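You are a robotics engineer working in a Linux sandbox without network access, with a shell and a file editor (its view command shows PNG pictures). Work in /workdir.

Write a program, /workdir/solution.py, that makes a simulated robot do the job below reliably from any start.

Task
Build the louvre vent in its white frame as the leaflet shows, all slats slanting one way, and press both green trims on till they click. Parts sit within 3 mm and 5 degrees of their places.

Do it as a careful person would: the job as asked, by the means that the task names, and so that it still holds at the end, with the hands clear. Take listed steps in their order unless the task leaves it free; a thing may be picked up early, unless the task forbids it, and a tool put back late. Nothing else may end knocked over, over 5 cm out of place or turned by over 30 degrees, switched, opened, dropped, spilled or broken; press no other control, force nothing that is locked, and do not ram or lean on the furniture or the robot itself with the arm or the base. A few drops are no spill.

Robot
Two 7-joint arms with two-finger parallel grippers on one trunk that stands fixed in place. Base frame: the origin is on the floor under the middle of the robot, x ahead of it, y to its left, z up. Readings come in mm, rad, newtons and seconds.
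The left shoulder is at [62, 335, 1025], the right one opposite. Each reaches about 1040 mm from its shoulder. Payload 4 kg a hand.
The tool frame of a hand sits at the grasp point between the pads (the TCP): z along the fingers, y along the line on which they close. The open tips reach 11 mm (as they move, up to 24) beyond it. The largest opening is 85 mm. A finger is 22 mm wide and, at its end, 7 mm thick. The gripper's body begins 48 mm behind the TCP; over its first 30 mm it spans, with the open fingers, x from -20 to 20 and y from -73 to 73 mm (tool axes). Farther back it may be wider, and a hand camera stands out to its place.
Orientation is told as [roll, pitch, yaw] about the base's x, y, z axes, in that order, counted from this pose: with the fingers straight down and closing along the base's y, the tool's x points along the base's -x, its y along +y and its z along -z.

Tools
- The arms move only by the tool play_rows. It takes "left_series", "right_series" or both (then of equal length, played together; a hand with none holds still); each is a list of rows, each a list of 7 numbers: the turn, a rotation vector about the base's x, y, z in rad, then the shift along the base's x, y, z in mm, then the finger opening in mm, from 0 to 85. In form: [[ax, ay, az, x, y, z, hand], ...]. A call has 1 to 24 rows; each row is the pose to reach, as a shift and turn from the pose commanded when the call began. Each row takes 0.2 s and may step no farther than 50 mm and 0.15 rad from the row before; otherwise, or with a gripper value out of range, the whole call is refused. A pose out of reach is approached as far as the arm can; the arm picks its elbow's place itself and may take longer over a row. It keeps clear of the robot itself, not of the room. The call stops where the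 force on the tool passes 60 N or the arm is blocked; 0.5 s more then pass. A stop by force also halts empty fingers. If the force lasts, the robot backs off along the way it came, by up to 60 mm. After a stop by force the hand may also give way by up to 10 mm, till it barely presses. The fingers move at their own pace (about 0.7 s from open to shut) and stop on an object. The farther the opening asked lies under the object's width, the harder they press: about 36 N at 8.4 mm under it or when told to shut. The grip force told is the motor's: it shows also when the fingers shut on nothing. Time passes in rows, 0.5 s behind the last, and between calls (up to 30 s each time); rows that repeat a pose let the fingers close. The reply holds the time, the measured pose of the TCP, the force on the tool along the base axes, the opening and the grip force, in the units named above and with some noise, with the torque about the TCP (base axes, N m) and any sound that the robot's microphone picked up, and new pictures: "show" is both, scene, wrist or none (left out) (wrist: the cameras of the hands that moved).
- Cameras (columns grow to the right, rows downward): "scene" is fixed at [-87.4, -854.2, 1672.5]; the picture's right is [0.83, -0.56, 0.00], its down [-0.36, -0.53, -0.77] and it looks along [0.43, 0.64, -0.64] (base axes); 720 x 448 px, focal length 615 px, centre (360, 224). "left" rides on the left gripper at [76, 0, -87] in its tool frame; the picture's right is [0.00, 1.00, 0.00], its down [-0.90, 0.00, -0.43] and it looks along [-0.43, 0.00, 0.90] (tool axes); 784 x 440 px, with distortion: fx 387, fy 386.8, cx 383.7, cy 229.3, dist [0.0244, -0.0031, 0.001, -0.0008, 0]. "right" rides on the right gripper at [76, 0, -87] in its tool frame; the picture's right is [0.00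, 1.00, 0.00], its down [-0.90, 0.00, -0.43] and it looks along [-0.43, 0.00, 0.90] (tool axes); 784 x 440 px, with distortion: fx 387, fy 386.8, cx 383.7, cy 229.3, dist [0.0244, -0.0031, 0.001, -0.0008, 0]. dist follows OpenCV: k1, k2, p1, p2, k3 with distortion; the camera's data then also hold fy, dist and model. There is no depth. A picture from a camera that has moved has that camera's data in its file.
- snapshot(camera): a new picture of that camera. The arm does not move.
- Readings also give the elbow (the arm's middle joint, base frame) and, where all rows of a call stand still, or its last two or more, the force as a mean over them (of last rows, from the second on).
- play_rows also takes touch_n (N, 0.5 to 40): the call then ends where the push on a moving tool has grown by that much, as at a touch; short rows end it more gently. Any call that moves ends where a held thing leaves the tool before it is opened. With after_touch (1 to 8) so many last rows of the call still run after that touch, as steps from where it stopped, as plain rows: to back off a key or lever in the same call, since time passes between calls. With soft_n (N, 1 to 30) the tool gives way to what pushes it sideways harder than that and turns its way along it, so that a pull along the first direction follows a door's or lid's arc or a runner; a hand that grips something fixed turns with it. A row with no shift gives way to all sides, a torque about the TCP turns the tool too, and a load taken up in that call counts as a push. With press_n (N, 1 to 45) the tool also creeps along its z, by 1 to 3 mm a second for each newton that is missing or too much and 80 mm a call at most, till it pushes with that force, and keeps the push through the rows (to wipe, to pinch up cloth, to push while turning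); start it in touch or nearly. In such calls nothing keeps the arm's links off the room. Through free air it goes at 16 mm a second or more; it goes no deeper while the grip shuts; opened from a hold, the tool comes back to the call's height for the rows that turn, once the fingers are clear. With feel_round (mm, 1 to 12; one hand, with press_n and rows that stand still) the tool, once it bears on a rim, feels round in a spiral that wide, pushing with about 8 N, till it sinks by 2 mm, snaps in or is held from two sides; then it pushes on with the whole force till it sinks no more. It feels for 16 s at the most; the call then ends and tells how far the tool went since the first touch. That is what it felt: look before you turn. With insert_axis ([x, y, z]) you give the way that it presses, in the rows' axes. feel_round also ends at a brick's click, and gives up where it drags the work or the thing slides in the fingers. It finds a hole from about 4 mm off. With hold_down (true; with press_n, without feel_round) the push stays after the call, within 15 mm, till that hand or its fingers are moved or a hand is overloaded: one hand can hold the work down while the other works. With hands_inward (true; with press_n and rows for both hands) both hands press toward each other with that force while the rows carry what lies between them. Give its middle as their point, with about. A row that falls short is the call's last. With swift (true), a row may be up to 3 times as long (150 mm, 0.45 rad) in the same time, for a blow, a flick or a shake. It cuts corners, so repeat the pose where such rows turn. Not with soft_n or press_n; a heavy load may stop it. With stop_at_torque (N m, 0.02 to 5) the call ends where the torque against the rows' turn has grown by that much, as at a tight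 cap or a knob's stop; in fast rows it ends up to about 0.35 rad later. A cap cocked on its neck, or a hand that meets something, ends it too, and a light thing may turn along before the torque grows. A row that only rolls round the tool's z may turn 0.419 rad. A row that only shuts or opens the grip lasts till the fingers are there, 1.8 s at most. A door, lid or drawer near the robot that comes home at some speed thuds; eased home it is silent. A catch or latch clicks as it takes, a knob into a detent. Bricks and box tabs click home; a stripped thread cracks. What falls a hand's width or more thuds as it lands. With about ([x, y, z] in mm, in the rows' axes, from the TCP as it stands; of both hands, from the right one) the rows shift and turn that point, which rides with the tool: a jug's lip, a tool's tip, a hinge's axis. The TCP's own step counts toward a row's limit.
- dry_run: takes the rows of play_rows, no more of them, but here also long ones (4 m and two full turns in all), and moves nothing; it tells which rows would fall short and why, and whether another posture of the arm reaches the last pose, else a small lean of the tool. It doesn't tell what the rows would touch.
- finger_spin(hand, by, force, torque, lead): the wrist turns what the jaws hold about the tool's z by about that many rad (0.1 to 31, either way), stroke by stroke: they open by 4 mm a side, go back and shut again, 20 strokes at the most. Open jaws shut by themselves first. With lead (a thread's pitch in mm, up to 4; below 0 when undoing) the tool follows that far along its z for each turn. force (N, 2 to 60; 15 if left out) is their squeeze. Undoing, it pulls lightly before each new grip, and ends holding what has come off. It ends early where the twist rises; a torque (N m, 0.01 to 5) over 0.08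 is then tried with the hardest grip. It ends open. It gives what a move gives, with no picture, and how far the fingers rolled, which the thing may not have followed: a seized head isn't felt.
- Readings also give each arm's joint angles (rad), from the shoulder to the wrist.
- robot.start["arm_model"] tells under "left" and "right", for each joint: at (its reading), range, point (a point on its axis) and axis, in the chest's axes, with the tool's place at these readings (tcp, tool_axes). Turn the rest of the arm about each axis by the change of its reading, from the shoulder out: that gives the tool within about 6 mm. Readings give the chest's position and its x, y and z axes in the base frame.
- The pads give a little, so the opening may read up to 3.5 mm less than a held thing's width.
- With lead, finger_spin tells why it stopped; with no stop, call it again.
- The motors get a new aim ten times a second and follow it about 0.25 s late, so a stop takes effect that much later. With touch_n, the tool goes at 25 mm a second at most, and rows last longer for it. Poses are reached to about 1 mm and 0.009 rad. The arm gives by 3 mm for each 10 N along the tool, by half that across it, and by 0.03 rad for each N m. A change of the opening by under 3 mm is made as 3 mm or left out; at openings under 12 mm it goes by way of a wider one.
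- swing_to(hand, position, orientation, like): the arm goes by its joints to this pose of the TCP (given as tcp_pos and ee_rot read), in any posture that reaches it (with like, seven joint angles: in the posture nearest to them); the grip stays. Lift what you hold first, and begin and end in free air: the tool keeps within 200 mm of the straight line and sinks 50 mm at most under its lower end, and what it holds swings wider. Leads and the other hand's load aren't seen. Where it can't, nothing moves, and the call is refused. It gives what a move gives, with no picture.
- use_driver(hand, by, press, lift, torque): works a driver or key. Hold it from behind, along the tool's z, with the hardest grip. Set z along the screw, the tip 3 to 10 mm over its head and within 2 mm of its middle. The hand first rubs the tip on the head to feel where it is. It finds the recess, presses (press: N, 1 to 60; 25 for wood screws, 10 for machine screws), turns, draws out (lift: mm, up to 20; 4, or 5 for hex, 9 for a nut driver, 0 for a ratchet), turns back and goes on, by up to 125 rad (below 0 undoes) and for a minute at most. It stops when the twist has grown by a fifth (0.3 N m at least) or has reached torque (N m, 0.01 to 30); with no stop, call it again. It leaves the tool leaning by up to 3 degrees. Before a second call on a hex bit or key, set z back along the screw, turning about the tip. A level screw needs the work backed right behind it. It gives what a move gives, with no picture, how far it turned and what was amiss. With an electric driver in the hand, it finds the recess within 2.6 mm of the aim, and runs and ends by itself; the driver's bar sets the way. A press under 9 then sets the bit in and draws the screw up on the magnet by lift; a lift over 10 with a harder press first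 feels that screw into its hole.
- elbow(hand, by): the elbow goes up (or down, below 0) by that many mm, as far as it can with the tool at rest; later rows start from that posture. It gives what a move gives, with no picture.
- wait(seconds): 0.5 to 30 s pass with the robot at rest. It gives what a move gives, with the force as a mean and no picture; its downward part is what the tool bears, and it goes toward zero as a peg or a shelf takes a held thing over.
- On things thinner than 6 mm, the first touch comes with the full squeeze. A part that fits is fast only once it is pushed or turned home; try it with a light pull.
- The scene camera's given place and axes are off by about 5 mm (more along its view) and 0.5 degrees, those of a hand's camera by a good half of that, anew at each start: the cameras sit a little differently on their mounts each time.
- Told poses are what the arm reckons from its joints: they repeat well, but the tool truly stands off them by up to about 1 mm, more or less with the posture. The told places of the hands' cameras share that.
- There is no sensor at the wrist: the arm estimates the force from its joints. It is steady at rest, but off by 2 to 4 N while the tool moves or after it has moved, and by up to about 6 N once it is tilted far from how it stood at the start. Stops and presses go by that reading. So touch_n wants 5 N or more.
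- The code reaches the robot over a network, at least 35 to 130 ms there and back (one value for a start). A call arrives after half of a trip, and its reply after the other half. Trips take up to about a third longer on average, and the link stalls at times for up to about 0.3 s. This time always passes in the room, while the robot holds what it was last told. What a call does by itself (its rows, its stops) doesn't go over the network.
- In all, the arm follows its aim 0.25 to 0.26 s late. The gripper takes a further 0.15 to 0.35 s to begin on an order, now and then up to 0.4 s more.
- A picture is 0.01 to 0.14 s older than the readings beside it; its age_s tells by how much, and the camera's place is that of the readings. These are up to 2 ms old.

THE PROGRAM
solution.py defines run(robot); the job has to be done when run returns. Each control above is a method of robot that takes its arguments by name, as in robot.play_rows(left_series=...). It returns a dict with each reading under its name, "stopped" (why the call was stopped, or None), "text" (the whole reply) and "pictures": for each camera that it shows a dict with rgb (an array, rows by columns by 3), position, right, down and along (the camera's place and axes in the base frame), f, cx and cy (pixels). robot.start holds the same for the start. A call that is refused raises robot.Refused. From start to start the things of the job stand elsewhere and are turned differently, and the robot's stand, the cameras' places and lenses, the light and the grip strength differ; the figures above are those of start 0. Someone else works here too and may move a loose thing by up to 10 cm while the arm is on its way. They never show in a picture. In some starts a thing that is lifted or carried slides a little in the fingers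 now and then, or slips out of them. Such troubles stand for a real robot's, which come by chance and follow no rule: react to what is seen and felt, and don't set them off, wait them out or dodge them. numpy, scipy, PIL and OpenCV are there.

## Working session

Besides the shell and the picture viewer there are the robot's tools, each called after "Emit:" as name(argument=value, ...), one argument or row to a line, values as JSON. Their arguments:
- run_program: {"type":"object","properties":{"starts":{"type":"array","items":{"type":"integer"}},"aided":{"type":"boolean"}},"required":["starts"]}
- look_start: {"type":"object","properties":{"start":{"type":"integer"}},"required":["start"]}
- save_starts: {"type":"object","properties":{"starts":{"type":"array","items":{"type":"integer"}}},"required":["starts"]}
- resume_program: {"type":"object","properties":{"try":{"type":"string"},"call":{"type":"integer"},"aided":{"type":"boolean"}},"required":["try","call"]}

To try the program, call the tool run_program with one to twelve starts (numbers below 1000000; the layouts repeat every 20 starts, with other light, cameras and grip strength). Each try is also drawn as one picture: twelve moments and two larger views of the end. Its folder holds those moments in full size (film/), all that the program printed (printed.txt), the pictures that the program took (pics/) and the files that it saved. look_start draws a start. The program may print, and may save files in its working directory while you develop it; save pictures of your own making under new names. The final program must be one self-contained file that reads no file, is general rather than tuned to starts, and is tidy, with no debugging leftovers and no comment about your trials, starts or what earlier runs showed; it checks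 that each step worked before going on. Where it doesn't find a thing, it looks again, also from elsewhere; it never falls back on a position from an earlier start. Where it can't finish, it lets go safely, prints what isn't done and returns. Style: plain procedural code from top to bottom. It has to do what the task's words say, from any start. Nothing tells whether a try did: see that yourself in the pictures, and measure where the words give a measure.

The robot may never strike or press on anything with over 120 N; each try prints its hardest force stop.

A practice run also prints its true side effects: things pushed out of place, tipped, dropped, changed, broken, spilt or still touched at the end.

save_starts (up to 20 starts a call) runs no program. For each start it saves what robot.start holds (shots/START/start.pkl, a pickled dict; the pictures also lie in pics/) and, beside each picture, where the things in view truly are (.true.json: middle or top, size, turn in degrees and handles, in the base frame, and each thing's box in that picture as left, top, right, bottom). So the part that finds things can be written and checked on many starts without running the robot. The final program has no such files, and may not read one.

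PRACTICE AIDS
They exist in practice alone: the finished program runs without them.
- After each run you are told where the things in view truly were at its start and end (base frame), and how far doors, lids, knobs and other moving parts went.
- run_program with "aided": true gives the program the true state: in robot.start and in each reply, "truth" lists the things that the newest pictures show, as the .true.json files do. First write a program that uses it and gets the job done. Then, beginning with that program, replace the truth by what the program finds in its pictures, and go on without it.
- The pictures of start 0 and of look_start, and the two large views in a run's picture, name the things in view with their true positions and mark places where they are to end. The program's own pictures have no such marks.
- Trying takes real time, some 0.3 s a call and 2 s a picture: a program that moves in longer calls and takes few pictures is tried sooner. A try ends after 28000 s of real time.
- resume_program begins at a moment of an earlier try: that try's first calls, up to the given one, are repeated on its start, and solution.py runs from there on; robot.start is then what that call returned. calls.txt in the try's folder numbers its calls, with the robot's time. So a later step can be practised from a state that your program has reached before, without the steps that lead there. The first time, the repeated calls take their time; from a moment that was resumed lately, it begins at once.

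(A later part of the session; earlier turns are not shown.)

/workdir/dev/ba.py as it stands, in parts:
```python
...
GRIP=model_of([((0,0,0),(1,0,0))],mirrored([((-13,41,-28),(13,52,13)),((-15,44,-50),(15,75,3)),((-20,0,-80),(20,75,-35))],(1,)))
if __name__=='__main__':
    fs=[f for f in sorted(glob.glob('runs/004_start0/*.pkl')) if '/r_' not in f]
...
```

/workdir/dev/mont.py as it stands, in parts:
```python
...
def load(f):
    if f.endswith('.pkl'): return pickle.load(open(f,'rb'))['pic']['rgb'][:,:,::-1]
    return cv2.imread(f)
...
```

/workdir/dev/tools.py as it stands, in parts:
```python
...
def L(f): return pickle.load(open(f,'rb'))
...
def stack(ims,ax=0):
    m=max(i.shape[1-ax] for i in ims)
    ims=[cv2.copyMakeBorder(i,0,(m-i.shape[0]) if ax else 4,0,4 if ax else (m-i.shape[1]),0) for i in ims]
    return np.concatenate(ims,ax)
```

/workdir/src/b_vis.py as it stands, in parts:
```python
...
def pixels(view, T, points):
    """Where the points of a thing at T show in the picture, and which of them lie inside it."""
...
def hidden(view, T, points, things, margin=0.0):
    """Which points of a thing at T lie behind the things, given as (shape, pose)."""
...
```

Emit:
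run_program(
  starts=[10,12,17],
)

```text
start 10: the program ran to its end; ended at 23 s after 4 calls; force stops 0; side effects: none; picture: runs/006_start10/film.png
truly, at the start (base frame, mm): insect screen middle [544.0, 292.0, 749.0], turned 8.0 degrees; slat holder middle [403.0, -27.0, 762.0], turned -90.0 degrees; slat holder middle [443.0, -34.0, 762.0], turned -91.0 degrees; louvre slat middle [399.0, -332.0, 769.0], turned 0.0 degrees; louvre slat middle [433.0, -332.0, 769.0], turned 0.0 degrees; louvre slat middle [467.0, -332.0, 769.0], turned 0.0 degrees; louvre slat middle [501.0, -332.0, 769.0], turned 0.0 degrees; louvre slat middle [535.0, -332.0, 769.0], turned 0.0 degrees; louvre slat middle [569.0, -332.0, 769.0], turned 0.0 degrees; louvre slat middle [603.0, -332.0, 769.0], turned 0.0 degrees; louvre slat middle [637.0, -332.0, 769.0], turned 0.0 degrees; cover trim middle [530.0, 200.0, 746.0], turned 0.0 degrees; cover trim middle [488.0, -240.0, 746.0], turned 0.0 degrees; louvre frame middle [558.0, -30.0, 775.0], turned -90.0 degrees
truly, at the end (base frame, mm): insect screen middle [544.0, 292.0, 749.0], turned 8.0 degrees; slat holder middle [403.0, -27.0, 762.0], turned -90.0 degrees; slat holder middle [443.0, -34.0, 762.0], turned -91.0 degrees; louvre slat middle [399.0, -332.0, 769.0], turned 0.0 degrees; louvre slat middle [433.0, -332.0, 769.0], turned 0.0 degrees; louvre slat middle [467.0, -332.0, 769.0], turned 0.0 degrees; louvre slat middle [501.0, -332.0, 769.0], turned 0.0 degrees; louvre slat middle [535.0, -332.0, 769.0], turned 0.0 degrees; louvre slat middle [569.0, -332.0, 769.0], turned 0.0 degrees; louvre slat middle [603.0, -332.0, 769.0], turned 0.0 degrees; louvre slat middle [637.0, -332.0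, 769.0], turned 0.0 degrees; cover trim middle [530.0, 200.0, 746.0], turned 0.0 degrees; cover trim middle [488.0, -240.0, 746.0], turned 0.0 degrees; louvre frame middle [558.0, -30.0, 775.0], turned -90.0 degrees; louvre leaflet middle [798.0, -93.0, 873.0], turned -90.0 degrees
[1 11] [-0.084, 0.382, 0.072, 1.401, -0.026, 1.363, -1.412] [ 520.1  389.7 1039.5]
[2 22] [0.724, 0.621, 1.33, 1.443, -0.597, 1.536, -0.993] [ 519.6 -340.1 1039.6]

start 12: the program ran to its end; ended at 19 s after 4 calls; force stops 0; side effects: none; picture: runs/006_start12/film.png
truly, at the start (base frame, mm): insect screen middle [606.0, 236.0, 749.0], turned 2.0 degrees; slat holder middle [418.0, -83.0, 762.0], turned -94.0 degrees; slat holder middle [494.0, -89.0, 762.0], turned -92.0 degrees; louvre slat middle [449.0, -382.0, 769.0], turned 0.0 degrees; louvre slat middle [483.0, -382.0, 769.0], turned 0.0 degrees; louvre slat middle [517.0, -382.0, 769.0], turned 0.0 degrees; louvre slat middle [551.0, -382.0, 769.0], turned 0.0 degrees; louvre slat middle [585.0, -382.0, 769.0], turned 0.0 degrees; louvre slat middle [619.0, -382.0, 769.0], turned 0.0 degrees; louvre slat middle [653.0, -382.0, 769.0], turned 0.0 degrees; louvre slat middle [687.0, -382.0, 769.0], turned 0.0 degrees; cover trim middle [573.0, 124.0, 746.0], turned -2.0 degrees; cover trim middle [577.0, -284.0, 746.0], turned -1.0 degrees; louvre frame middle [608.0, -80.0, 775.0], turned -90.0 degrees
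truly, at the end (base frame, mm): insect screen middle [606.0, 236.0, 749.0], turned 2.0 degrees; slat holder middle [418.0, -83.0, 762.0], turned -94.0 degrees; slat holder middle [494.0, -89.0, 762.0], turned -92.0 degrees; louvre slat middle [449.0, -382.0, 769.0], turned 0.0 degrees; louvre slat middle [483.0, -382.0, 769.0], turned 0.0 degrees; louvre slat middle [517.0, -382.0, 769.0], turned 0.0 degrees; louvre slat middle [551.0, -382.0, 769.0], turned 0.0 degrees; louvre slat middle [585.0, -382.0, 769.0], turned 0.0 degrees; louvre slat middle [619.0, -382.0, 769.0], turned 0.0 degrees; louvre slat middle [653.0, -382.0, 769.0], turned 0.0 degrees; louvre slat middle [687.0, -382.0, 769.0], turned 0.0 degrees; cover trim middle [573.0, 124.0, 746.0], turned -2.0 degrees; cover trim middle [577.0, -284.0, 746.0], turned -1.0 degrees; louvre frame middle [608.0, -80.0, 775.0], turned -90.0 degrees
[1 11] [-0.098, 0.379, 0.056, 1.403, -0.024, 1.358, -1.414] [ 520.   390.2 1040.2]
[2 17] [0.719, 0.618, 1.321, 1.442, -0.595, 1.534, -1.0] [ 519.9 -339.9 1039.6]

start 17: the program ran to its end; ended at 25 s after 4 calls; force stops 0; side effects: none; picture: runs/006_start17/film.png
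truly, at the start (base frame, mm): insect screen middle [473.0, 371.0, 749.0], turned -2.0 degrees; slat holder middle [260.0, 80.0, 762.0], turned -78.0 degrees; slat holder middle [348.0, 53.0, 762.0], turned -91.0 degrees; louvre slat middle [299.0, -232.0, 769.0], turned 0.0 degrees; louvre slat middle [333.0, -232.0, 769.0], turned 0.0 degrees; louvre slat middle [367.0, -232.0, 769.0], turned 0.0 degrees; louvre slat middle [401.0, -232.0, 769.0], turned 0.0 degrees; louvre slat middle [435.0, -232.0, 769.0], turned 0.0 degrees; louvre slat middle [469.0, -232.0, 769.0], turned 0.0 degrees; louvre slat middle [503.0, -232.0, 769.0], turned 0.0 degrees; louvre slat middle [537.0, -232.0, 769.0], turned 0.0 degrees; cover trim middle [380.0, 279.0, 746.0], turned 3.0 degrees; cover trim middle [481.0, -132.0, 746.0], turned -177.0 degrees; louvre frame middle [458.0, 70.0, 775.0], turned -90.0 degrees; louvre leaflet middle [777.0, 117.0, 873.0], turned -88.0 degrees
truly, at the end (base frame, mm): insect screen middle [473.0, 371.0, 749.0], turned -2.0 degrees; slat holder middle [260.0, 80.0, 762.0], turned -78.0 degrees; slat holder middle [348.0, 53.0, 762.0], turned -91.0 degrees; louvre slat middle [299.0, -232.0, 769.0], turned 0.0 degrees; louvre slat middle [333.0, -232.0, 769.0], turned 0.0 degrees; louvre slat middle [367.0, -232.0, 769.0], turned 0.0 degrees; louvre slat middle [401.0, -232.0, 769.0], turned 0.0 degrees; louvre slat middle [435.0, -232.0, 769.0], turned 0.0 degrees; louvre slat middle [469.0, -232.0, 769.0], turned 0.0 degrees; louvre slat middle [503.0, -232.0, 769.0], turned 0.0 degrees; louvre slat middle [537.0, -232.0, 769.0], turned 0.0 degrees; cover trim middle [380.0, 279.0, 746.0], turned 3.0 degrees; cover trim middle [481.0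, -132.0, 746.0], turned -177.0 degrees; louvre leaflet middle [777.0, 117.0, 873.0], turned -88.0 degrees; louvre frame middle [458.0, 70.0, 775.0], turned -90.0 degrees
[1 12] [-0.094, 0.382, 0.056, 1.4, -0.021, 1.363, -1.417] [ 520.4  389.8 1040.2]
[2 23] [0.717, 0.614, 1.318, 1.442, -0.593, 1.534, -0.998] [ 519.9 -339.8 1039.7]
```

```bash
cd /workdir; cat > dev/off.py <<'EOF'
import sys,glob,json,time,pickle,os
sys.path.insert(0,'/workdir/dev')
from tools import stack, L
for _f in sorted(glob.glob('/workdir/src/[a-f]_*.py')): exec(compile(open(_f).read(),_f,'exec'))
np.set_printoptions(precision=2,suppress=True,linewidth=220)
def log(*a): print(*[("%.2f" % x if isinstance(x, (float, np.floating)) else x) for x in a])
def V(run,n):
    d=glob.glob('/workdir/runs/'+run+'*')[0] if not os.path.isdir('/workdir/runs/'+run) else '/workdir/runs/'+run
    v=L('%s/v%03d.pkl'%(d,n)); rgb=cv2.imdecode(v['jpg'],1)[:,:,::-1]
    v['rgb']=rgb; v['image']=cv2.GaussianBlur(rgb.astype(np.float32),(0,0),0.6); return v
def draw(v,items=(),sc=1.0,gamma=0.7,others=()):
    im=cv2.resize((255*(v['rgb'][:,:,::-1]/255.)**gamma).astype(np.uint8),None,fx=sc,fy=sc,interpolation=cv2.INTER_CUBIC if sc>=1 else cv2.INTER_AREA)
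    for f,T in items:
        P=f['points']; q,ok=pixels(v,T,P)
        ok&=~hidden(v,T,P,list(items)+list(others),-0.15)&~hidden(v,T,P,v['hands'],0.5)
        for p in q[ok]: cv2.circle(im,(int(((p[0]+.5)*sc-.5)*16),int(((p[1]+.5)*sc-.5)*16)),10,(0,0,255),-1,cv2.LINE_AA,4)
    cv2.putText(im,'%s %s call %s'%(v.get('id'),v.get('hand'),v.get('call')),(4,14),0,0.45,(0,255,255),1)
    return im
def sheet(ims,cols,name='m0.png'):
    ims=list(ims)
    cv2.imwrite('/workdir/'+name,stack([stack(ims[i:i+cols],1) for i in range(0,len(ims),cols)]))
def truth(s): return json.load(open(f'/workdir/shots/{s%20}/pics/000_scene.true.json'))['things']
if __name__=='__main__':
    run=sys.argv[1]; sc=float(sys.argv[2]); ns=[]
    for a in sys.argv[3:]:
        ns+=list(range(int(a.split('-')[0]),int(a.split('-')[-1])+1))
    sheet([draw(V(run,n),sc=sc) for n in ns],max(1,int(1600/(784*sc))))
EOF
cat > t.py <<'EOF'
from dev.off import *
sheet([draw(V(f'006_start{s}',n),sc=0.7) for s in (10,12,17) for n in (1,2)]+[cv2.resize(cv2.imread('runs/006_start17/film/'+sorted(os.listdir('runs/006_start17/film'))[-1]),(549,340))],2)
EOF
python3 t.py
```

```text
(no output)
```

View /workdir/m0.png

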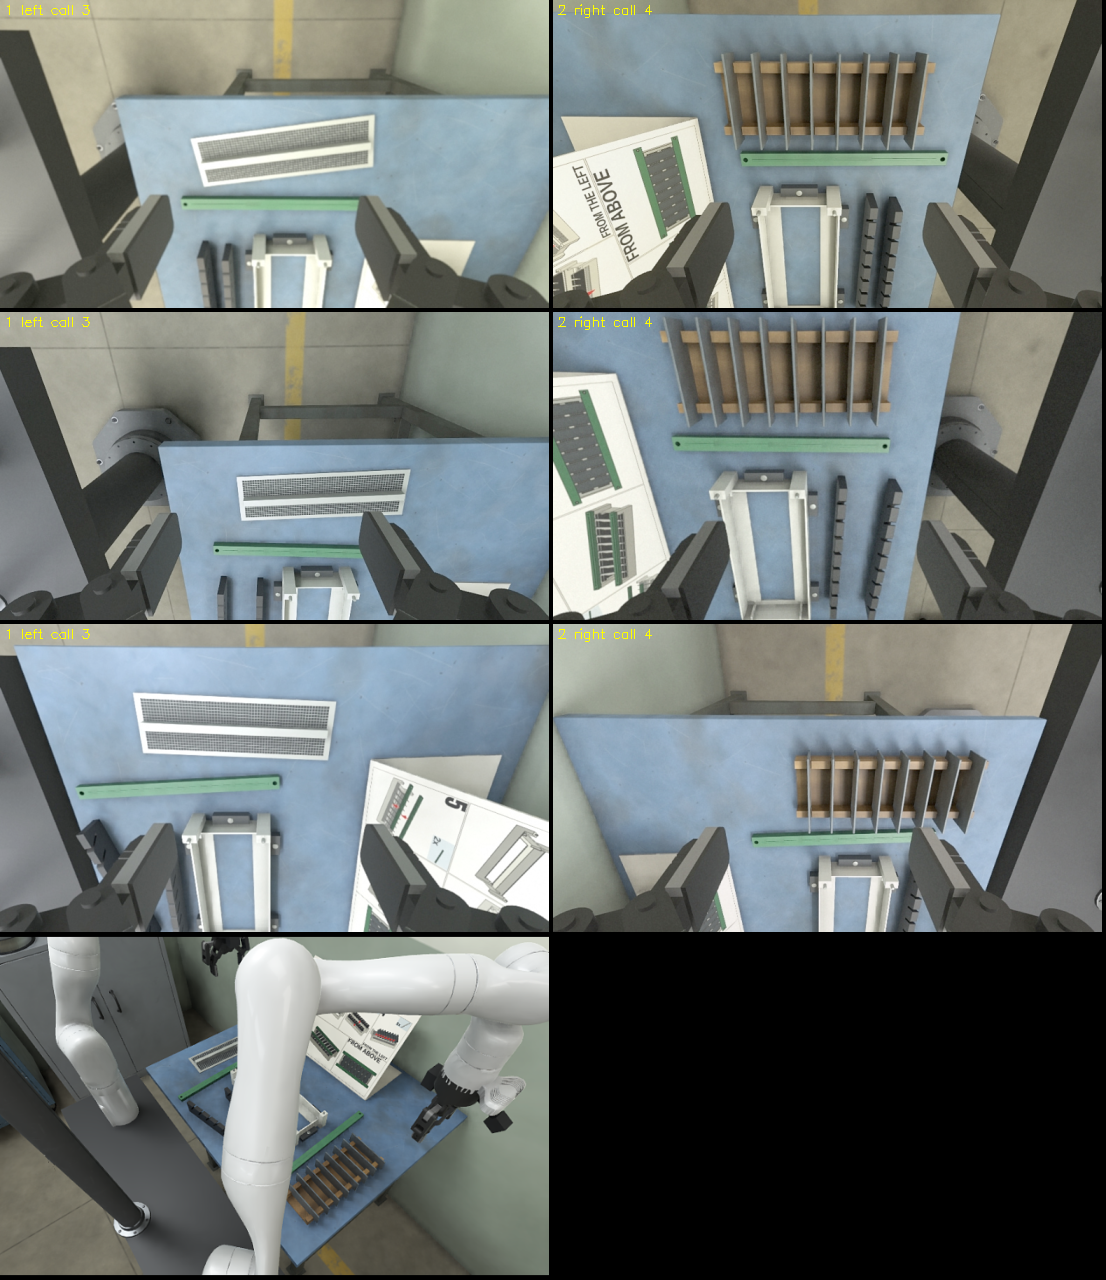

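```bash
cd /workdir && ls -la . src dev && cat src/a_geo.py
```

```text
.:
total 8692
drwxr-xr-x  9 agent agent    4096 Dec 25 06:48 .
drwxr-xr-x 22 root  root     4096 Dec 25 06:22 ..
drwxr-xr-x  2 agent agent    4096 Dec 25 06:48 __pycache__
-rw-r--r--  1 agent agent   23216 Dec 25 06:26 all.txt
drwxr-xr-x  2 agent agent    4096 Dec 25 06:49 dev
-rw-r--r--  1 agent agent 1672324 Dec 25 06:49 m0.png
-rw-r--r--  1 agent agent 3590743 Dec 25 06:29 m1.png
-rw-r--r--  1 agent agent 3539883 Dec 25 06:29 m2.png
drwxr-xr-x  2 agent agent    4096 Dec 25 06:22 pics
drwxr-xr-x  9 agent agent    4096 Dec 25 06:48 runs
drwxr-xr-x 22 agent agent    4096 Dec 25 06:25 shots
-rw-r--r--  1 agent agent   22527 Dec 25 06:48 solution.py
drwxr-xr-x  2 agent agent    4096 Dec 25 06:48 src
drwxr-xr-x  3 agent agent    4096 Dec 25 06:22 start0
-rw-r--r--  1 agent agent     211 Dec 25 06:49 t.py

dev:
total 60
drwxr-xr-x 2 agent agent 4096 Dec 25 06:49 .
drwxr-xr-x 9 agent agent 4096 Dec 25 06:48 ..
-rw-r--r-- 1 agent agent 5387 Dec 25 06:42 ba.pkl
-rw-r--r-- 1 agent agent 6045 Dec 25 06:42 ba.py
-rw-r--r-- 1 agent agent 1750 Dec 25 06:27 base.py
-rwxr-xr-x 1 agent agent  226 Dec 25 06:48 build.sh
-rw-r--r-- 1 agent agent 1372 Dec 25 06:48 debug.py
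-rw-r--r-- 1 agent agent  941 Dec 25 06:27 mont.py
-rw-r--r-- 1 agent agent 1724 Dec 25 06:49 off.py
-rw-r--r-- 1 agent agent 1681 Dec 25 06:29 tools.py
-rw-r--r-- 1 agent agent 5123 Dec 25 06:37 vis.py
-rw-r--r-- 1 agent agent  289 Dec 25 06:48 x_survey.py

src:
total 36
drwxr-xr-x 2 agent agent  4096 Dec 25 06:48 .
drwxr-xr-x 9 agent agent  4096 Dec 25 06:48 ..
-rw-r--r-- 1 agent agent  6276 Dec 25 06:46 a_geo.py
-rw-r--r-- 1 agent agent 10259 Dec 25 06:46 b_vis.py
-rw-r--r-- 1 agent agent  4331 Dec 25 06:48 c_mot.py
"""Builds the louvre vent: screen, two slat holders, eight slats, two trims.

Lengths are in mm and angles in degrees; a pose is a 4 x 4 matrix. In a part's own axes x runs
across it, y along it and z up from its underside. The frame's x points away from the robot.
"""
import itertools

import cv2
import numpy as np
from scipy.spatial.transform import Rotation

inv = np.linalg.inv
norm = np.linalg.norm


# ---------------------------------------------------------------- poses

def pose(p=(0, 0, 0), roll=0.0, pitch=0.0, yaw=0.0):
    T = np.eye(4)
    T[:3, :3] = Rotation.from_euler("xyz", [roll, pitch, yaw], degrees=True).as_matrix()
    T[:3, 3] = p
    return T


def nudge(d):
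    """The pose for three shifts and a rotation vector."""
    T = np.eye(4)
    T[:3, :3] = Rotation.from_rotvec(np.radians(d[3:])).as_matrix()
    T[:3, 3] = d[:3]
    return T


def offset(A, B):
    """The nudge that leads from A to B, in A's axes."""
    D = inv(A) @ B
    return np.r_[D[:3, 3], np.degrees(Rotation.from_matrix(D[:3, :3]).as_rotvec())]


def put(T, points):
    return np.asarray(points, float) @ T[:3, :3].T + T[:3, 3]


def shifted(T, by):
    return pose(by) @ T


def wrap(angle):
    return (angle + 180) % 360 - 180


def heading(v):
    return np.degrees(np.arctan2(v[1], v[0]))


# ---------------------------------------------------------------- shapes

def loop(corners):
    return list(zip(corners, corners[1:] + corners[:1]))


def mirrored(pairs, axes=(0, 1)):
    for axis in axes:
        flip = 1 - 2 * np.eye(3)[axis]
        pairs = pairs + [(flip * p, flip * q) for p, q in pairs]
    return pairs


def box_edges(lo, hi):
    corners = list(itertools.product(*zip(lo, hi)))
    return [(corners[i], corners[i | b]) for i in range(8) for b in (1, 2, 4) if not i & b]


def shape(edges, boxes, step=3.0):
    """Points along a thing's edges, to match with pictures, and the boxes that it fills."""
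    points, tangents = [], []
    for p, q in np.array(edges, float):
        length = norm(q - p)
        n = max(1, int(length / (step if length > 30 else step / 2)))
        points += [p + (q - p) * (k + 0.5) / n for k in range(n)]
        tangents += [(q - p) / length] * n
    return {"points": np.array(points), "tangents": np.array(tangents),
            "boxes": np.sort(np.array(boxes, float).reshape(-1, 2, 3), axis=1)}


def frame_shape():
    edges = [((65, 0, 36), (65, 143, 36)), ((62, 0, 36), (62, 140, 36)),
             ((0, 143, 36), (44, 143, 36)), ((0, 140, 36), (44, 140, 36)),
             ((44.7, 139, 36), (44.7, 132, 36)), ((48, 139, 36), (48, 132, 36)),
             ((44.7, 132, 36), (48, 132, 36)), ((34, 0, 3), (34, 128, 3)), ((0, 128, 3), (34, 128, 3)),
             ((65, 157, 0), (65, 157, POST_TOP)), ((65, 143, 36), (65, 143, POST_TOP)),
             ((44, 157, 12), (44, 157, POST_TOP)), ((44, 143, 36), (44, 143, POST_TOP))]
    edges += loop([(44, 143, POST_TOP), (65, 143, POST_TOP), (65, 157, POST_TOP), (44, 157, POST_TOP)])
    boxes = [((62, 0, 0), (65, 143, 36)), ((0, 140, 0), (65, 143, 36)), ((44, 143, 0), (65, 157, POST_TOP)),
             ((44.7, 132, 0), (48, 140, 36)), ((34, 0, 0), (65, 143, 3)), ((0, 128, 0), (65, 143, 3)),
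             ((51.5, 147, 0), (57.5, 153, PIN_TOP)), ((65, 78, 0), (82, 122, 12)), ((0, 143, 0), (30, 160, 12))]
    return shape(mirrored(edges), mirrored(boxes))


def screen_shape():
    edges = [((43, 0, 3), (43, 138.5, 3)), ((0, 138.5, 3), (43, 138.5, 3)),
             ((6, 0, 18), (6, 130, 18)), ((0, 130, 18), (6, 130, 18))]
    return shape(mirrored(edges), [((-43, -138.5, 0), (43, 138.5, 3)), ((-6, -130, 0), (6, 130, 18))])


def holder_shape():
    """The slots' mouths lean toward -y."""
    slope = np.tan(np.radians(SLANT))
    edges = [(p, q) for p, q in box_edges((-6, -139, 0), (6, 139, 44)) if p[2] == 0]
    middles = FIRST_SLOT - SLOT_PITCH * np.arange(8)
    for a, b in zip(np.r_[139, middles - 4.9], np.r_[middles + 2.35, -139]):
        edges += loop([(-6, a, 44), (6, a, 44), (6, b, 44), (-6, b, 44)])
    for y, x, side in itertools.product(middles, (-6, 6), (-2.35, 2.35)):
        edges.append(((x, y + side + 6 * slope, 38), (x, y + side + 18 * slope, 26)))
    return shape(edges, [((-6, -139, 0), (6, 139, 44))])


def trim_shape():
    edges = box_edges((-10.5, -157, 0), (10.5, 157, 12))
    ring = [(3.6 * np.cos(a), 150 + 3.6 * np.sin(a), 12) for a in np.radians(np.arange(0, 360, 30))]
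    return shape(edges + mirrored(loop(ring), (1,)), [((-10.5, -157, 0), (10.5, 157, 12))])


def slat_shape():
    box = (-1.5, -60.5, 0), (1.5, 60.5, 42)
    return shape(box_edges(*box), [box], step=2.0)


def pad_shape():
    """The edges of the wide open finger pads, in the tool's axes."""
    edges = [((11, 44.16, -26), (11, 44.16, 9)), ((11, 49.3, -26), (11, 49.3, 9)),
             ((11, 44.7, -27), (11, 48.8, -27)), ((11, 44.2, 10.3), (11, 48.8, 10.3)),
             ((-11, 42.75, -15), (-11, 42.75, 7)), ((7, 42.5, 10.1), (-5, 42.5, 10.1))]
    return shape(mirrored(edges, (1,)), [], step=1.0)


def tip_reach(opening):
    """How far the fingertips reach beyond the TCP."""
    return np.sqrt(57.5 ** 2 - (opening / 2 - 5.7) ** 2) - 33.7


def hand_shape(opening):
    y, tip = opening / 2, tip_reach(opening)
    finger = [((-11, y, tip - 38), (11, y + 7, tip)), ((-8, y, tip - 20), (8, y + 12, tip - 6)),
              ((-13, y, tip - 40), (13, y + 18, tip - 20)), ((-14, y + 2, tip - 62), (14, y + 33, tip - 40)),
              ((-20, 0, -100), (20, 73, -48)), ((-45, 0, -330), (45, 45, -100)), ((45, 0, -170), (100, 30, -100))]
    edges = [e for box in mirrored(finger, (1,)) for e in box_edges(*box)]
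    return shape(edges, mirrored(finger, (1,)), step=6.0)


SLANT = 32.5        # the slots' lean from upright
SLOT_PITCH = 32.0
FIRST_SLOT = 109.85  # the middle of the leftmost slot at the holder's top
SLOT_DEPTH = 24.0   # from there along the slot to a seated slat's lower edge
FLOOR, WALL_TOP, POST_TOP, PIN_TOP = 3.0, 36.0, 62.6, 70.0
SHAPES = {"frame": frame_shape(), "screen": screen_shape(), "holder": holder_shape(),
          "trim": trim_shape(), "slat": slat_shape(), "pads": pad_shape()}
MOUNT = pose((76, 0, -87), pitch=-25.5) @ pose(yaw=90)   # a hand's camera in its tool axes
FINGERS_DOWN = pose(pitch=180)
```

```bash
cd /workdir && cat src/b_vis.py
```

```text
# ---------------------------------------------------------------- matching shapes with pictures

def view_of(picture):
    T = pose(picture["position"])
    axes = np.array([picture["right"], picture["down"], picture["along"]]).T
    T[:3, :3] = Rotation.from_matrix(axes).as_matrix()
    return {"pose": T, "image": cv2.GaussianBlur(picture["rgb"].astype(np.float32), (0, 0), 0.6),
            "focal": np.array([picture["f"], picture.get("fy", picture["f"])]),
            "centre": np.array([picture["cx"], picture["cy"]]),
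            "dist": picture.get("dist", np.zeros(5)), "hands": []}


def pixels(view, T, points):
    """Where the points of a thing at T show in the picture, and which of them lie inside it."""
    C = put(inv(view["pose"]) @ T, points)
    depth = np.maximum(C[..., 2], 1.0)
    x, y = np.clip(C[..., 0] / depth, -2, 2), np.clip(C[..., 1] / depth, -2, 2)
    k1, k2, p1, p2, k3 = view["dist"]
    r2 = x * x + y * y
    gain = 1 + r2 * (k1 + r2 * (k2 + r2 * k3))
    u = x * gain + 2 * p1 * x * y + p2 * (r2 + 2 * x * x)
    v = y * gain + p1 * (r2 + 2 * y * y) + 2 * p2 * x * y
    q = np.stack([u, v], -1) * view["focal"] + view["centre"]
    size = np.array(view["image"].shape[1::-1])
    return q, (C[..., 2] > 20) & (q > 3).all(-1) & (q < size - 4).all(-1)


def hidden(view, T, points, things, margin=0.0):
    """Which points of a thing at T lie behind the things, given as (shape, pose)."""
    behind = np.zeros(len(points), bool)
    for other, at in things:
        P = put(inv(at) @ T, points)
        ray = put(inv(at), view["pose"][:3, 3]) - P
        ray[np.abs(ray) < 1e-9] = 1e-9
        for lo, hi in other["boxes"]:
            a, b = (lo - margin - P) / ray, (hi + margin - P) / ray
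            near, far = np.minimum(a, b).max(1), np.maximum(a, b).min(1)
            behind |= (near < far) & (far > 0) & (near < 1)
    return behind


def scan(view, form, T, reach, others):
    """The picture's contrast across each visible edge point, in half pixels out to reach."""
    q, ok = pixels(view, T, form["points"])
    P, D, q = form["points"][ok], form["tangents"][ok], q[ok]
    along = pixels(view, T, P + D)[0] - q
    distance = norm(put(T, P) - view["pose"][:3, 3], axis=1)
    ok = norm(along, axis=1) > 0.25 * view["focal"][0] / distance
    ok &= ~hidden(view, T, P, [(form, T)], -0.15) & ~hidden(view, T, P, others, -0.15)
    ok &= ~hidden(view, T, P, view["hands"], 0.5)
    P, q, along = P[ok], q[ok], along[ok] / norm(along[ok], axis=1, keepdims=True)
    across = along[:, ::-1] * [1, -1]
    steps = np.arange(-reach - 0.5, reach + 0.75, 0.5)
    strip = np.zeros((len(P), len(steps), 3), np.float32)
    for side in range(-2, 3) if len(P) else ():
        grid = ((q + side * along)[:, None] + steps[:, None] * across[:, None]).astype(np.float32)
        strip += cv2.remap(view["image"], grid, None, cv2.INTER_CUBIC, borderMode=cv2.BORDER_REPLICATE) / 5
    contrast = norm(strip[:, 2:] - strip[:, :-2], axis=-1)
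    level = strip[:, 1:-1].mean(-1) + 40
    moves = [((pixels(view, T @ nudge(0.1 * d), P)[0] - q) * across).sum(1) / 0.1 for d in np.eye(6)]
    return contrast, level, np.array(moves).T


def scan_all(views, form, T, reach, others):
    return [np.concatenate(part) for part in zip(*[scan(v, form, T, reach, others) for v in views])]


def nearest_edges(contrast, level, within):
    """For each edge point, the distance in pixels to the picture's edge, and how far to trust it."""
    steps = (np.arange(contrast.shape[1]) - contrast.shape[1] // 2) / 2
    merit = np.zeros(contrast.shape)
    mid = contrast[:, 1:-1]
    merit[:, 1:-1] = mid * (mid >= contrast[:, :-2]) * (mid > contrast[:, 2:])
    merit *= np.exp(-(steps / within) ** 2) * (np.abs(steps) <= within)
    i, k = np.arange(len(contrast)), np.clip(merit.argmax(1), 1, len(steps) - 2)
    a, b, c = contrast[i, k - 1], contrast[i, k], contrast[i, k + 1]
    miss = steps[k] + np.clip(0.25 * (a - c) / np.minimum(a - 2 * b + c, -1e-6), -0.5, 0.5)
    return miss, np.clip((b / level[i, k] - 0.02) / 0.04, 0, 1) * (merit[i, k] > 0)


def sweep(views, form, T, axes, span, others):
    """Tries a grid of nudges along some axes, ever finer, for the one that lays most edges on edges."""
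    for _ in range(4):
        moves = scan_all(views, form, T, 1, others)[2][:, axes]
        if len(moves) < 10:
            break
        swing = np.maximum(np.percentile(np.abs(moves), 98, axis=0) * span, 0.1)
        step = max(0.6, (np.prod(2 * swing) / 6000) ** (1 / len(axes)))
        reach = int(min(swing.sum(), 120)) + 3
        contrast, level, moves = scan_all(views, form, T, reach, others)
        response = contrast / (contrast + 0.08 * level)
        response = cv2.dilate(response, np.ones((1, 2 * int(step) + 1), np.uint8))
        response[:, [0, -1]] = response.mean()
        ticks = np.ceil(swing / step)
        grid = np.array(list(itertools.product(*[np.arange(-n, n + 1) / n for n in ticks])))
        index = np.rint(2 * (grid * span @ moves[:, axes].T + reach)).astype(int).clip(0, 4 * reach)
        score = response[np.arange(len(response)), index].mean(1) - 0.002 * (grid ** 2).sum(1)
        best = np.zeros(6)
        best[axes] = grid[score.argmax()] * span
        T = T @ nudge(best)
        if step <= 0.6:
            break
        span = np.minimum(span, 2 * span / ticks)
    return T


def locate(views, form, guess, spread, others=(), stages=([0, 5], [1], [0, 5])):
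    """Fits a shape's edges to pictures, within about spread (six numbers, own axes) of the guess.

    Returns the pose, the share of the visible edge points that match, and the doubt left per axis.
    """
    T, spread = guess, np.array(spread, float)
    for axes in stages:
        T = sweep(views, form, T, axes, spread[axes], others)
    for within in (3.0, 2.0, 1.5, 1.5):
        contrast, level, moves = scan_all(views, form, T, 4, others)
        if len(moves) < 10:
            return guess, 0.0, spread
        miss, trust = nearest_edges(contrast, level, within)
        d, pull = np.zeros(6), offset(T, guess) / spread ** 2
        for _ in range(5):
            weight = trust / (1 + (3 * (miss - moves @ d) / within) ** 2)
            stiffness = moves.T @ (moves * weight[:, None]) + np.diag(spread ** -2.0)
            d = np.linalg.solve(stiffness, moves.T @ (weight * miss) + pull)
        T = T @ nudge(d)
    match = float(np.mean(trust * (np.abs(miss - moves @ d) < 0.8)))
    return T, match, np.sqrt(np.diag(inv(stiffness)))


def camera_mount(views):
    """A hand camera's true place in the tool's axes, from pictures of the wide open fingers."""
    views = [dict(v, pose=MOUNT, hands=[]) for v in views]
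    T, match, _ = locate(views, SHAPES["pads"], np.eye(4), (5, 5, 5, 0.3, 0.3, 0.3), stages=([0, 1, 2],))
    return inv(T) @ MOUNT, match


# ---------------------------------------------------------------- finding things on the table

def colour_masks(view):
    """Masks from 0 to 1 of the parts' colours, taken relative to the blue table top."""
    if "masks" not in view:
        r, g, b = np.log(cv2.GaussianBlur(view["image"], (0, 0), 0.7).clip(0, 255) + 6).transpose(2, 0, 1)
        blue, green = b - r, g - (r + b) / 2
        table = blue > np.percentile(blue, 95) - 0.12
        light, blue, green = [c - np.median(c[table]) for c in (g, blue, green)]
        leafy = np.clip((green - 0.08) / 0.12, 0, 1)
        brown = np.clip((-0.5 - blue) / 0.15, 0, 1)
        grey = np.clip((-0.12 - blue) / 0.12, 0, 1) * (1 - leafy) * (1 - brown)
        view["masks"] = {"green": leafy, "brown": brown, "grey": grey,
                         "white": grey * np.clip((light + 0.05) / 0.25, 0, 1),
                         "dark": np.maximum(grey, np.clip((-0.55 - light) / 0.2, 0, 1) * (1 - leafy) * (1 - brown))
                         * np.clip((0.15 - light) / 0.25, 0, 1)}
    return view["masks"]


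def plan_map(views, colour, heights, area, cell, others=()):
    """A map of the table (rows: x, columns: y): 1 where the colour shows at all heights, -1 where
    it doesn't, 0 where no picture tells."""
    xs, ys = np.arange(*area[0], cell), np.arange(*area[1], cell)
    low = np.full(len(xs) * len(ys), np.inf, np.float32)
    for view, z in itertools.product(views, heights):
        P = np.stack(np.broadcast_arrays(xs[:, None], ys, z), -1).reshape(-1, 3)
        q, ok = pixels(view, np.eye(4), P)
        ok[ok] = ~hidden(view, np.eye(4), P[ok], view["hands"] + list(others), 1.0)
        q = np.rint(q[ok]).astype(int)
        low[ok] = np.minimum(low[ok], colour_masks(view)[colour][q[:, 1], q[:, 0]])
    return np.where(np.isinf(low), 0, 2 * low - 1).reshape(len(xs), len(ys)).astype(np.float32)


def rectangles(chart, area, cell, size, hole=(0, 0), rim=7.0, count=3):
    """The best places (score up to 1, x, y, yaw) of a rectangle with a free rim on a map."""
    n = int((np.hypot(*size) / 2 + rim) / cell) + 2
    gx, gy = np.mgrid[-n:n + 1, -n:n + 1] * cell
    best, turn = np.full(chart.shape, -1.0), np.zeros(chart.shape)
    for yaw in np.arange(-90, 90, 2.0):
        c, s = np.cos(np.radians(yaw)), np.sin(np.radians(yaw))
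        u, v = np.abs(c * gx + s * gy), np.abs(c * gy - s * gx)
        out = np.maximum(u - size[0] / 2, v - size[1] / 2)
        within = np.maximum(u - hole[0] / 2, v - hole[1] / 2) < 0
        body = (out <= 0) & ~within
        free = ((out > 2) & (out <= rim + 2)) | within
        ends = (u <= size[0] / 2) & (np.abs(out) < 12) & (v > size[1] / 2 - 12)
        kernel = 0.55 * body / body.sum() - 0.3 * free / free.sum() - 0.15 * ends * np.sign(v - size[1] / 2) / ends.sum()
        score = cv2.filter2D(chart, -1, kernel.astype(np.float32), borderType=cv2.BORDER_CONSTANT)
        turn[score > best] = yaw
        best = np.maximum(best, score)
    found = []
    X, Y = np.mgrid[:chart.shape[0], :chart.shape[1]] * cell
    for _ in range(count):
        i = np.unravel_index(best.argmax(), best.shape)
        found.append((best[i], area[0][0] + X[i], area[1][0] + Y[i], turn[i]))
        c, s = np.cos(np.radians(turn[i])), np.sin(np.radians(turn[i]))
        dx, dy = X - X[i], Y - Y[i]
        best[(np.abs(c * dx + s * dy) < size[0] * 0.9) & (np.abs(c * dy - s * dx) < size[1] * 0.7)] = -1
    return found
```

```bash
cd /workdir && cat src/c_mot.py && cat dev/build.sh dev/debug.py dev/off.py dev/tools.py
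```

```text
# ---------------------------------------------------------------- the arms

OTHER = {"left": "right", "right": "left"}
SIDE = {"left": 1, "right": -1}
bot = {}      # the robot, its newest readings, the openings asked and the cameras' mounts
placed = {}   # name: (shape, pose) of each thing whose place is known


def order(control, **arguments):
    reply = getattr(bot["robot"], control)(**arguments)
    bot["read"].update(reply)
    trace(control, arguments, reply)  #D
    return reply


def tool(hand):
    read = bot["read"]
    return pose(read[hand + "_tcp_pos"], *np.degrees(read[hand + "_ee_rot"])) @ FINGERS_DOWN


def opening(hand):
    return bot["read"][hand + "_finger_gap"]


def from_shoulder(hand, T):
    """From a hand's shoulder to its wrist, with the tool at T."""
    return put(T, (0, 0, -310)) - np.add(bot["read"]["chest position"], (62, 335 * SIDE[hand], 0))


def hand_yaw(T):
    _, _, z, w = Rotation.from_matrix((T @ FINGERS_DOWN)[:3, :3]).as_quat()
    return 2 * np.degrees(np.arctan2(z, w))


def strain(hand, T):
    """0 for a pose that the arm reaches with ease, over 1 for one that it may not reach."""
    arm = from_shoulder(hand, T)
    twist = abs(wrap(hand_yaw(T) - heading(arm) - 180))
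    return max(0.0, (norm(arm) - 680) / 40, (twist - 125) / 25, (300 - norm(arm)) / 50)


def play(hand, poses, grip=None, **options):
    """Plays tool poses as rows."""
    if grip is not None:
        bot["grip"][hand] = grip
    start = tool(hand)
    rows = [[*Rotation.from_matrix(T[:3, :3] @ start[:3, :3].T).as_rotvec(), *(T - start)[:3, 3], bot["grip"][hand]]
            for T in poses]
    return order("play_rows", **{hand + "_series": np.array(rows).tolist()}, **options)


def go(hand, goal, grip=None, step=35.0, **options):
    """Moves the tool straight to the goal, turning the way round that the wrist allows.

    Returns whether it got there without a stop.
    """
    for _ in range(4):
        start = tool(hand)
        yaws = hand_yaw(start), hand_yaw(goal)
        swing = wrap(heading(from_shoulder(hand, goal)) - heading(from_shoulder(hand, start)))
        wrist = np.degrees(bot["read"][hand + "_joint angles"][6])
        turn = min(wrap(yaws[1] - yaws[0]) + np.array([0, -360, 360]),
                   key=lambda a: max(abs(wrist - SIDE[hand] * (a - swing)), 165))
        leans = [pose(yaw=-yaw) @ T for yaw, T in zip(yaws, (start, goal))]
        lean = offset(*leans) * [0, 0, 0, 1, 1, 1]
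        shift = (goal - start)[:3, 3]
        n = int(max(norm(shift) / step, (abs(turn) + norm(lean)) / 6.5)) + 1
        shares = np.arange(1, n + 1) / n if n < 3 else np.r_[0.4, np.arange(1, n), n - 0.4, n] / n
        poses = [pose(yaw=yaws[0] + turn * s) @ leans[0] @ nudge(lean * s) for s in shares[:24]]
        for T, s in zip(poses, shares):
            T[:3, 3] = start[:3, 3] + shift * s
        if play(hand, poses, grip, **options)["stopped"]:
            return False
        if len(shares) <= 24:
            break
    left = offset(tool(hand), goal)
    log("  SHORT", hand, left) if norm(left[:3]) > 4 or norm(left[3:]) > 2 else 0  #D
    return norm(left[:3]) < 4 and norm(left[3:]) < 2


def set_fingers(hand, width):
    play(hand, [tool(hand)] * 2, width)


def look(hand):
    """A picture from a hand's camera, with the camera's true place and what both hands hide."""
    view = view_of(play(hand, [tool(hand)], show="wrist")["pictures"][hand])
    view["tool"] = view["pose"] @ inv(MOUNT)
    view["tool"][:3, 3] = tool(hand)[:3, 3]
    view["pose"] = view["tool"] @ bot["mount"][hand]
    view["hands"] = [(hand_shape(opening(hand)), view["tool"]),
                     (hand_shape(opening(OTHER[hand])), tool(OTHER[hand]))]
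    view["hands"][0][0]["boxes"] = view["hands"][0][0]["boxes"][[0, 1, 2, 3, 4, 7, 8, 9, 10, 11]]
    keep(view, hand)  #D
    return view


def rest_pose(hand):
    """Out of the other hand's way, with its side of the table in view."""
    return pose((520, 25 + 365 * SIDE[hand], 1040), yaw=-90 * SIDE[hand]) @ FINGERS_DOWN


def swing_to_rest(hand):
    """Also brings the arm into its plain posture, elbow up."""
    T = rest_pose(hand)
    like = [0.0, 0.5, 0.0, 1.3, 0.0, 1.3, -1.5 * SIDE[hand]]
    order("swing_to", hand=hand, position=T[:3, 3].tolist(), orientation=[0, 0, np.radians(hand_yaw(T))], like=like)
#!/bin/bash
# usage: build.sh [extra file]  (dev build)
cd /workdir
cat src/a_geo.py dev/debug.py src/b_vis.py src/c_mot.py $(ls src/d_*.py src/e_*.py src/f_*.py 2>/dev/null) $1 > solution.py
python3 -m py_compile solution.py


import pickle, time
np.set_printoptions(precision=2, suppress=True, linewidth=220)
DBG = {"n": 0, "calls": 0, "t0": time.time()}
def log(*a):
    print("[%d %.0f]" % (DBG["calls"], bot["read"].get("t", 0)), *[("%.2f" % x if isinstance(x, (float, np.floating)) else x) for x in a], flush=True)
def trace(control, arguments, reply):
    DBG["calls"] += 1
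    extra = {k: v for k, v in reply.items() if not k.startswith(("left_", "right_", "chest", "left j", "right j")) and k not in ("t", "text", "pictures", "truth") and v}
    if extra: log("   reply", control, extra)
def keep(view, hand):
    DBG["n"] += 1
    view["id"] = DBG["n"]
    slim = {k: v for k, v in view.items() if k not in ("image", "masks", "hands")}
    slim["hands"] = [({"boxes": s["boxes"]}, T) for s, T in view["hands"]]
    rgb = bot["read"]["pictures"][hand]["rgb"]
    slim["jpg"] = cv2.imencode(".jpg", rgb[:, :, ::-1], [cv2.IMWRITE_JPEG_QUALITY, 97, cv2.IMWRITE_JPEG_SAMPLING_FACTOR, cv2.IMWRITE_JPEG_SAMPLING_FACTOR_444])[1]
    slim["told"] = view_of(bot["read"]["pictures"][hand])["pose"]
    slim["read"] = {k: v for k, v in bot["read"].items() if k not in ("pictures", "arm_model")}
    slim["placed"] = {k: v[1] for k, v in placed.items()}
    slim["hand"] = hand; slim["call"] = DBG["calls"]; slim["mount"] = dict(bot["mount"])
    pickle.dump(slim, open("v%03d.pkl" % DBG["n"], "wb"))
import sys,glob,json,time,pickle,os
sys.path.insert(0,'/workdir/dev')
from tools import stack, L
for _f in sorted(glob.glob('/workdir/src/[a-f]_*.py')): exec(compile(open(_f).read(),_f,'exec'))
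np.set_printoptions(precision=2,suppress=True,linewidth=220)
def log(*a): print(*[("%.2f" % x if isinstance(x, (float, np.floating)) else x) for x in a])
def V(run,n):
    d=glob.glob('/workdir/runs/'+run+'*')[0] if not os.path.isdir('/workdir/runs/'+run) else '/workdir/runs/'+run
    v=L('%s/v%03d.pkl'%(d,n)); rgb=cv2.imdecode(v['jpg'],1)[:,:,::-1]
    v['rgb']=rgb; v['image']=cv2.GaussianBlur(rgb.astype(np.float32),(0,0),0.6); return v
def draw(v,items=(),sc=1.0,gamma=0.7,others=()):
    im=cv2.resize((255*(v['rgb'][:,:,::-1]/255.)**gamma).astype(np.uint8),None,fx=sc,fy=sc,interpolation=cv2.INTER_CUBIC if sc>=1 else cv2.INTER_AREA)
    for f,T in items:
        P=f['points']; q,ok=pixels(v,T,P)
        ok&=~hidden(v,T,P,list(items)+list(others),-0.15)&~hidden(v,T,P,v['hands'],0.5)
        for p in q[ok]: cv2.circle(im,(int(((p[0]+.5)*sc-.5)*16),int(((p[1]+.5)*sc-.5)*16)),10,(0,0,255),-1,cv2.LINE_AA,4)
    cv2.putText(im,'%s %s call %s'%(v.get('id'),v.get('hand'),v.get('call')),(4,14),0,0.45,(0,255,255),1)
    return im
def sheet(ims,cols,name='m0.png'):
    ims=list(ims)
    cv2.imwrite('/workdir/'+name,stack([stack(ims[i:i+cols],1) for i in range(0,len(ims),cols)]))
def truth(s): return json.load(open(f'/workdir/shots/{s%20}/pics/000_scene.true.json'))['things']
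if __name__=='__main__':
    run=sys.argv[1]; sc=float(sys.argv[2]); ns=[]
    for a in sys.argv[3:]:
        ns+=list(range(int(a.split('-')[0]),int(a.split('-')[-1])+1))
    sheet([draw(V(run,n),sc=sc) for n in ns],max(1,int(1600/(784*sc))))
import pickle, cv2, numpy as np
def L(f): return pickle.load(open(f,'rb'))
def project(pic, P):
    d = np.asarray(P,float) - pic['position']
    z = d@pic['along']; x = d@pic['right']/z; y = d@pic['down']/z
    if 'dist' in pic:
        k1,k2,p1,p2,k3 = pic['dist']; r2=x*x+y*y
        g=1+r2*(k1+r2*(k2+r2*k3))
        x,y = x*g+2*p1*x*y+p2*(r2+2*x*x), y*g+p1*(r2+2*y*y)+2*p2*x*y
    return np.stack([pic['f']*x+pic['cx'], pic.get('fy',pic['f'])*y+pic['cy']],-1)
def rect(pic, o, u, v, ur, vr, s=6, gamma=1, grid=10):
    a=np.arange(ur[0],ur[1],1/s); b=np.arange(vr[1],vr[0],-1/s)
    A,B=np.meshgrid(a,b)
    P=np.array(o,float)+A[...,None]*np.array(u,float)+B[...,None]*np.array(v,float)
    q=project(pic,P).astype(np.float32)
    im=cv2.remap(np.ascontiguousarray(pic['rgb'][:,:,::-1]),q[...,0],q[...,1],cv2.INTER_CUBIC)
    im=(255*(im/255.)**gamma).astype(np.uint8)
    if grid:
        ov=im.copy()
        for t in np.arange(np.ceil(ur[0]/grid)*grid,ur[1],grid):
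            x=int(round((t-ur[0])*s)); cv2.line(ov,(x,0),(x,im.shape[0]),(0,0,255),1); cv2.putText(im,'%d'%t,(x+1,10),0,0.35,(0,255,255),1);cv2.putText(ov,'%d'%t,(x+1,10),0,0.35,(0,255,255),1)
        for t in np.arange(np.ceil(vr[0]/grid)*grid,vr[1],grid):
            y=int(round((vr[1]-t)*s)); cv2.line(ov,(0,y),(im.shape[1],y),(0,0,255),1); cv2.putText(im,'%d'%t,(1,y-1),0,0.35,(0,255,255),1);cv2.putText(ov,'%d'%t,(1,y-1),0,0.35,(0,255,255),1)
        im=cv2.addWeighted(im,0.7,ov,0.3,0)
    return im
def stack(ims,ax=0):
    m=max(i.shape[1-ax] for i in ims)
    ims=[cv2.copyMakeBorder(i,0,(m-i.shape[0]) if ax else 4,0,4 if ax else (m-i.shape[1]),0) for i in ims]
    return np.concatenate(ims,ax)
```

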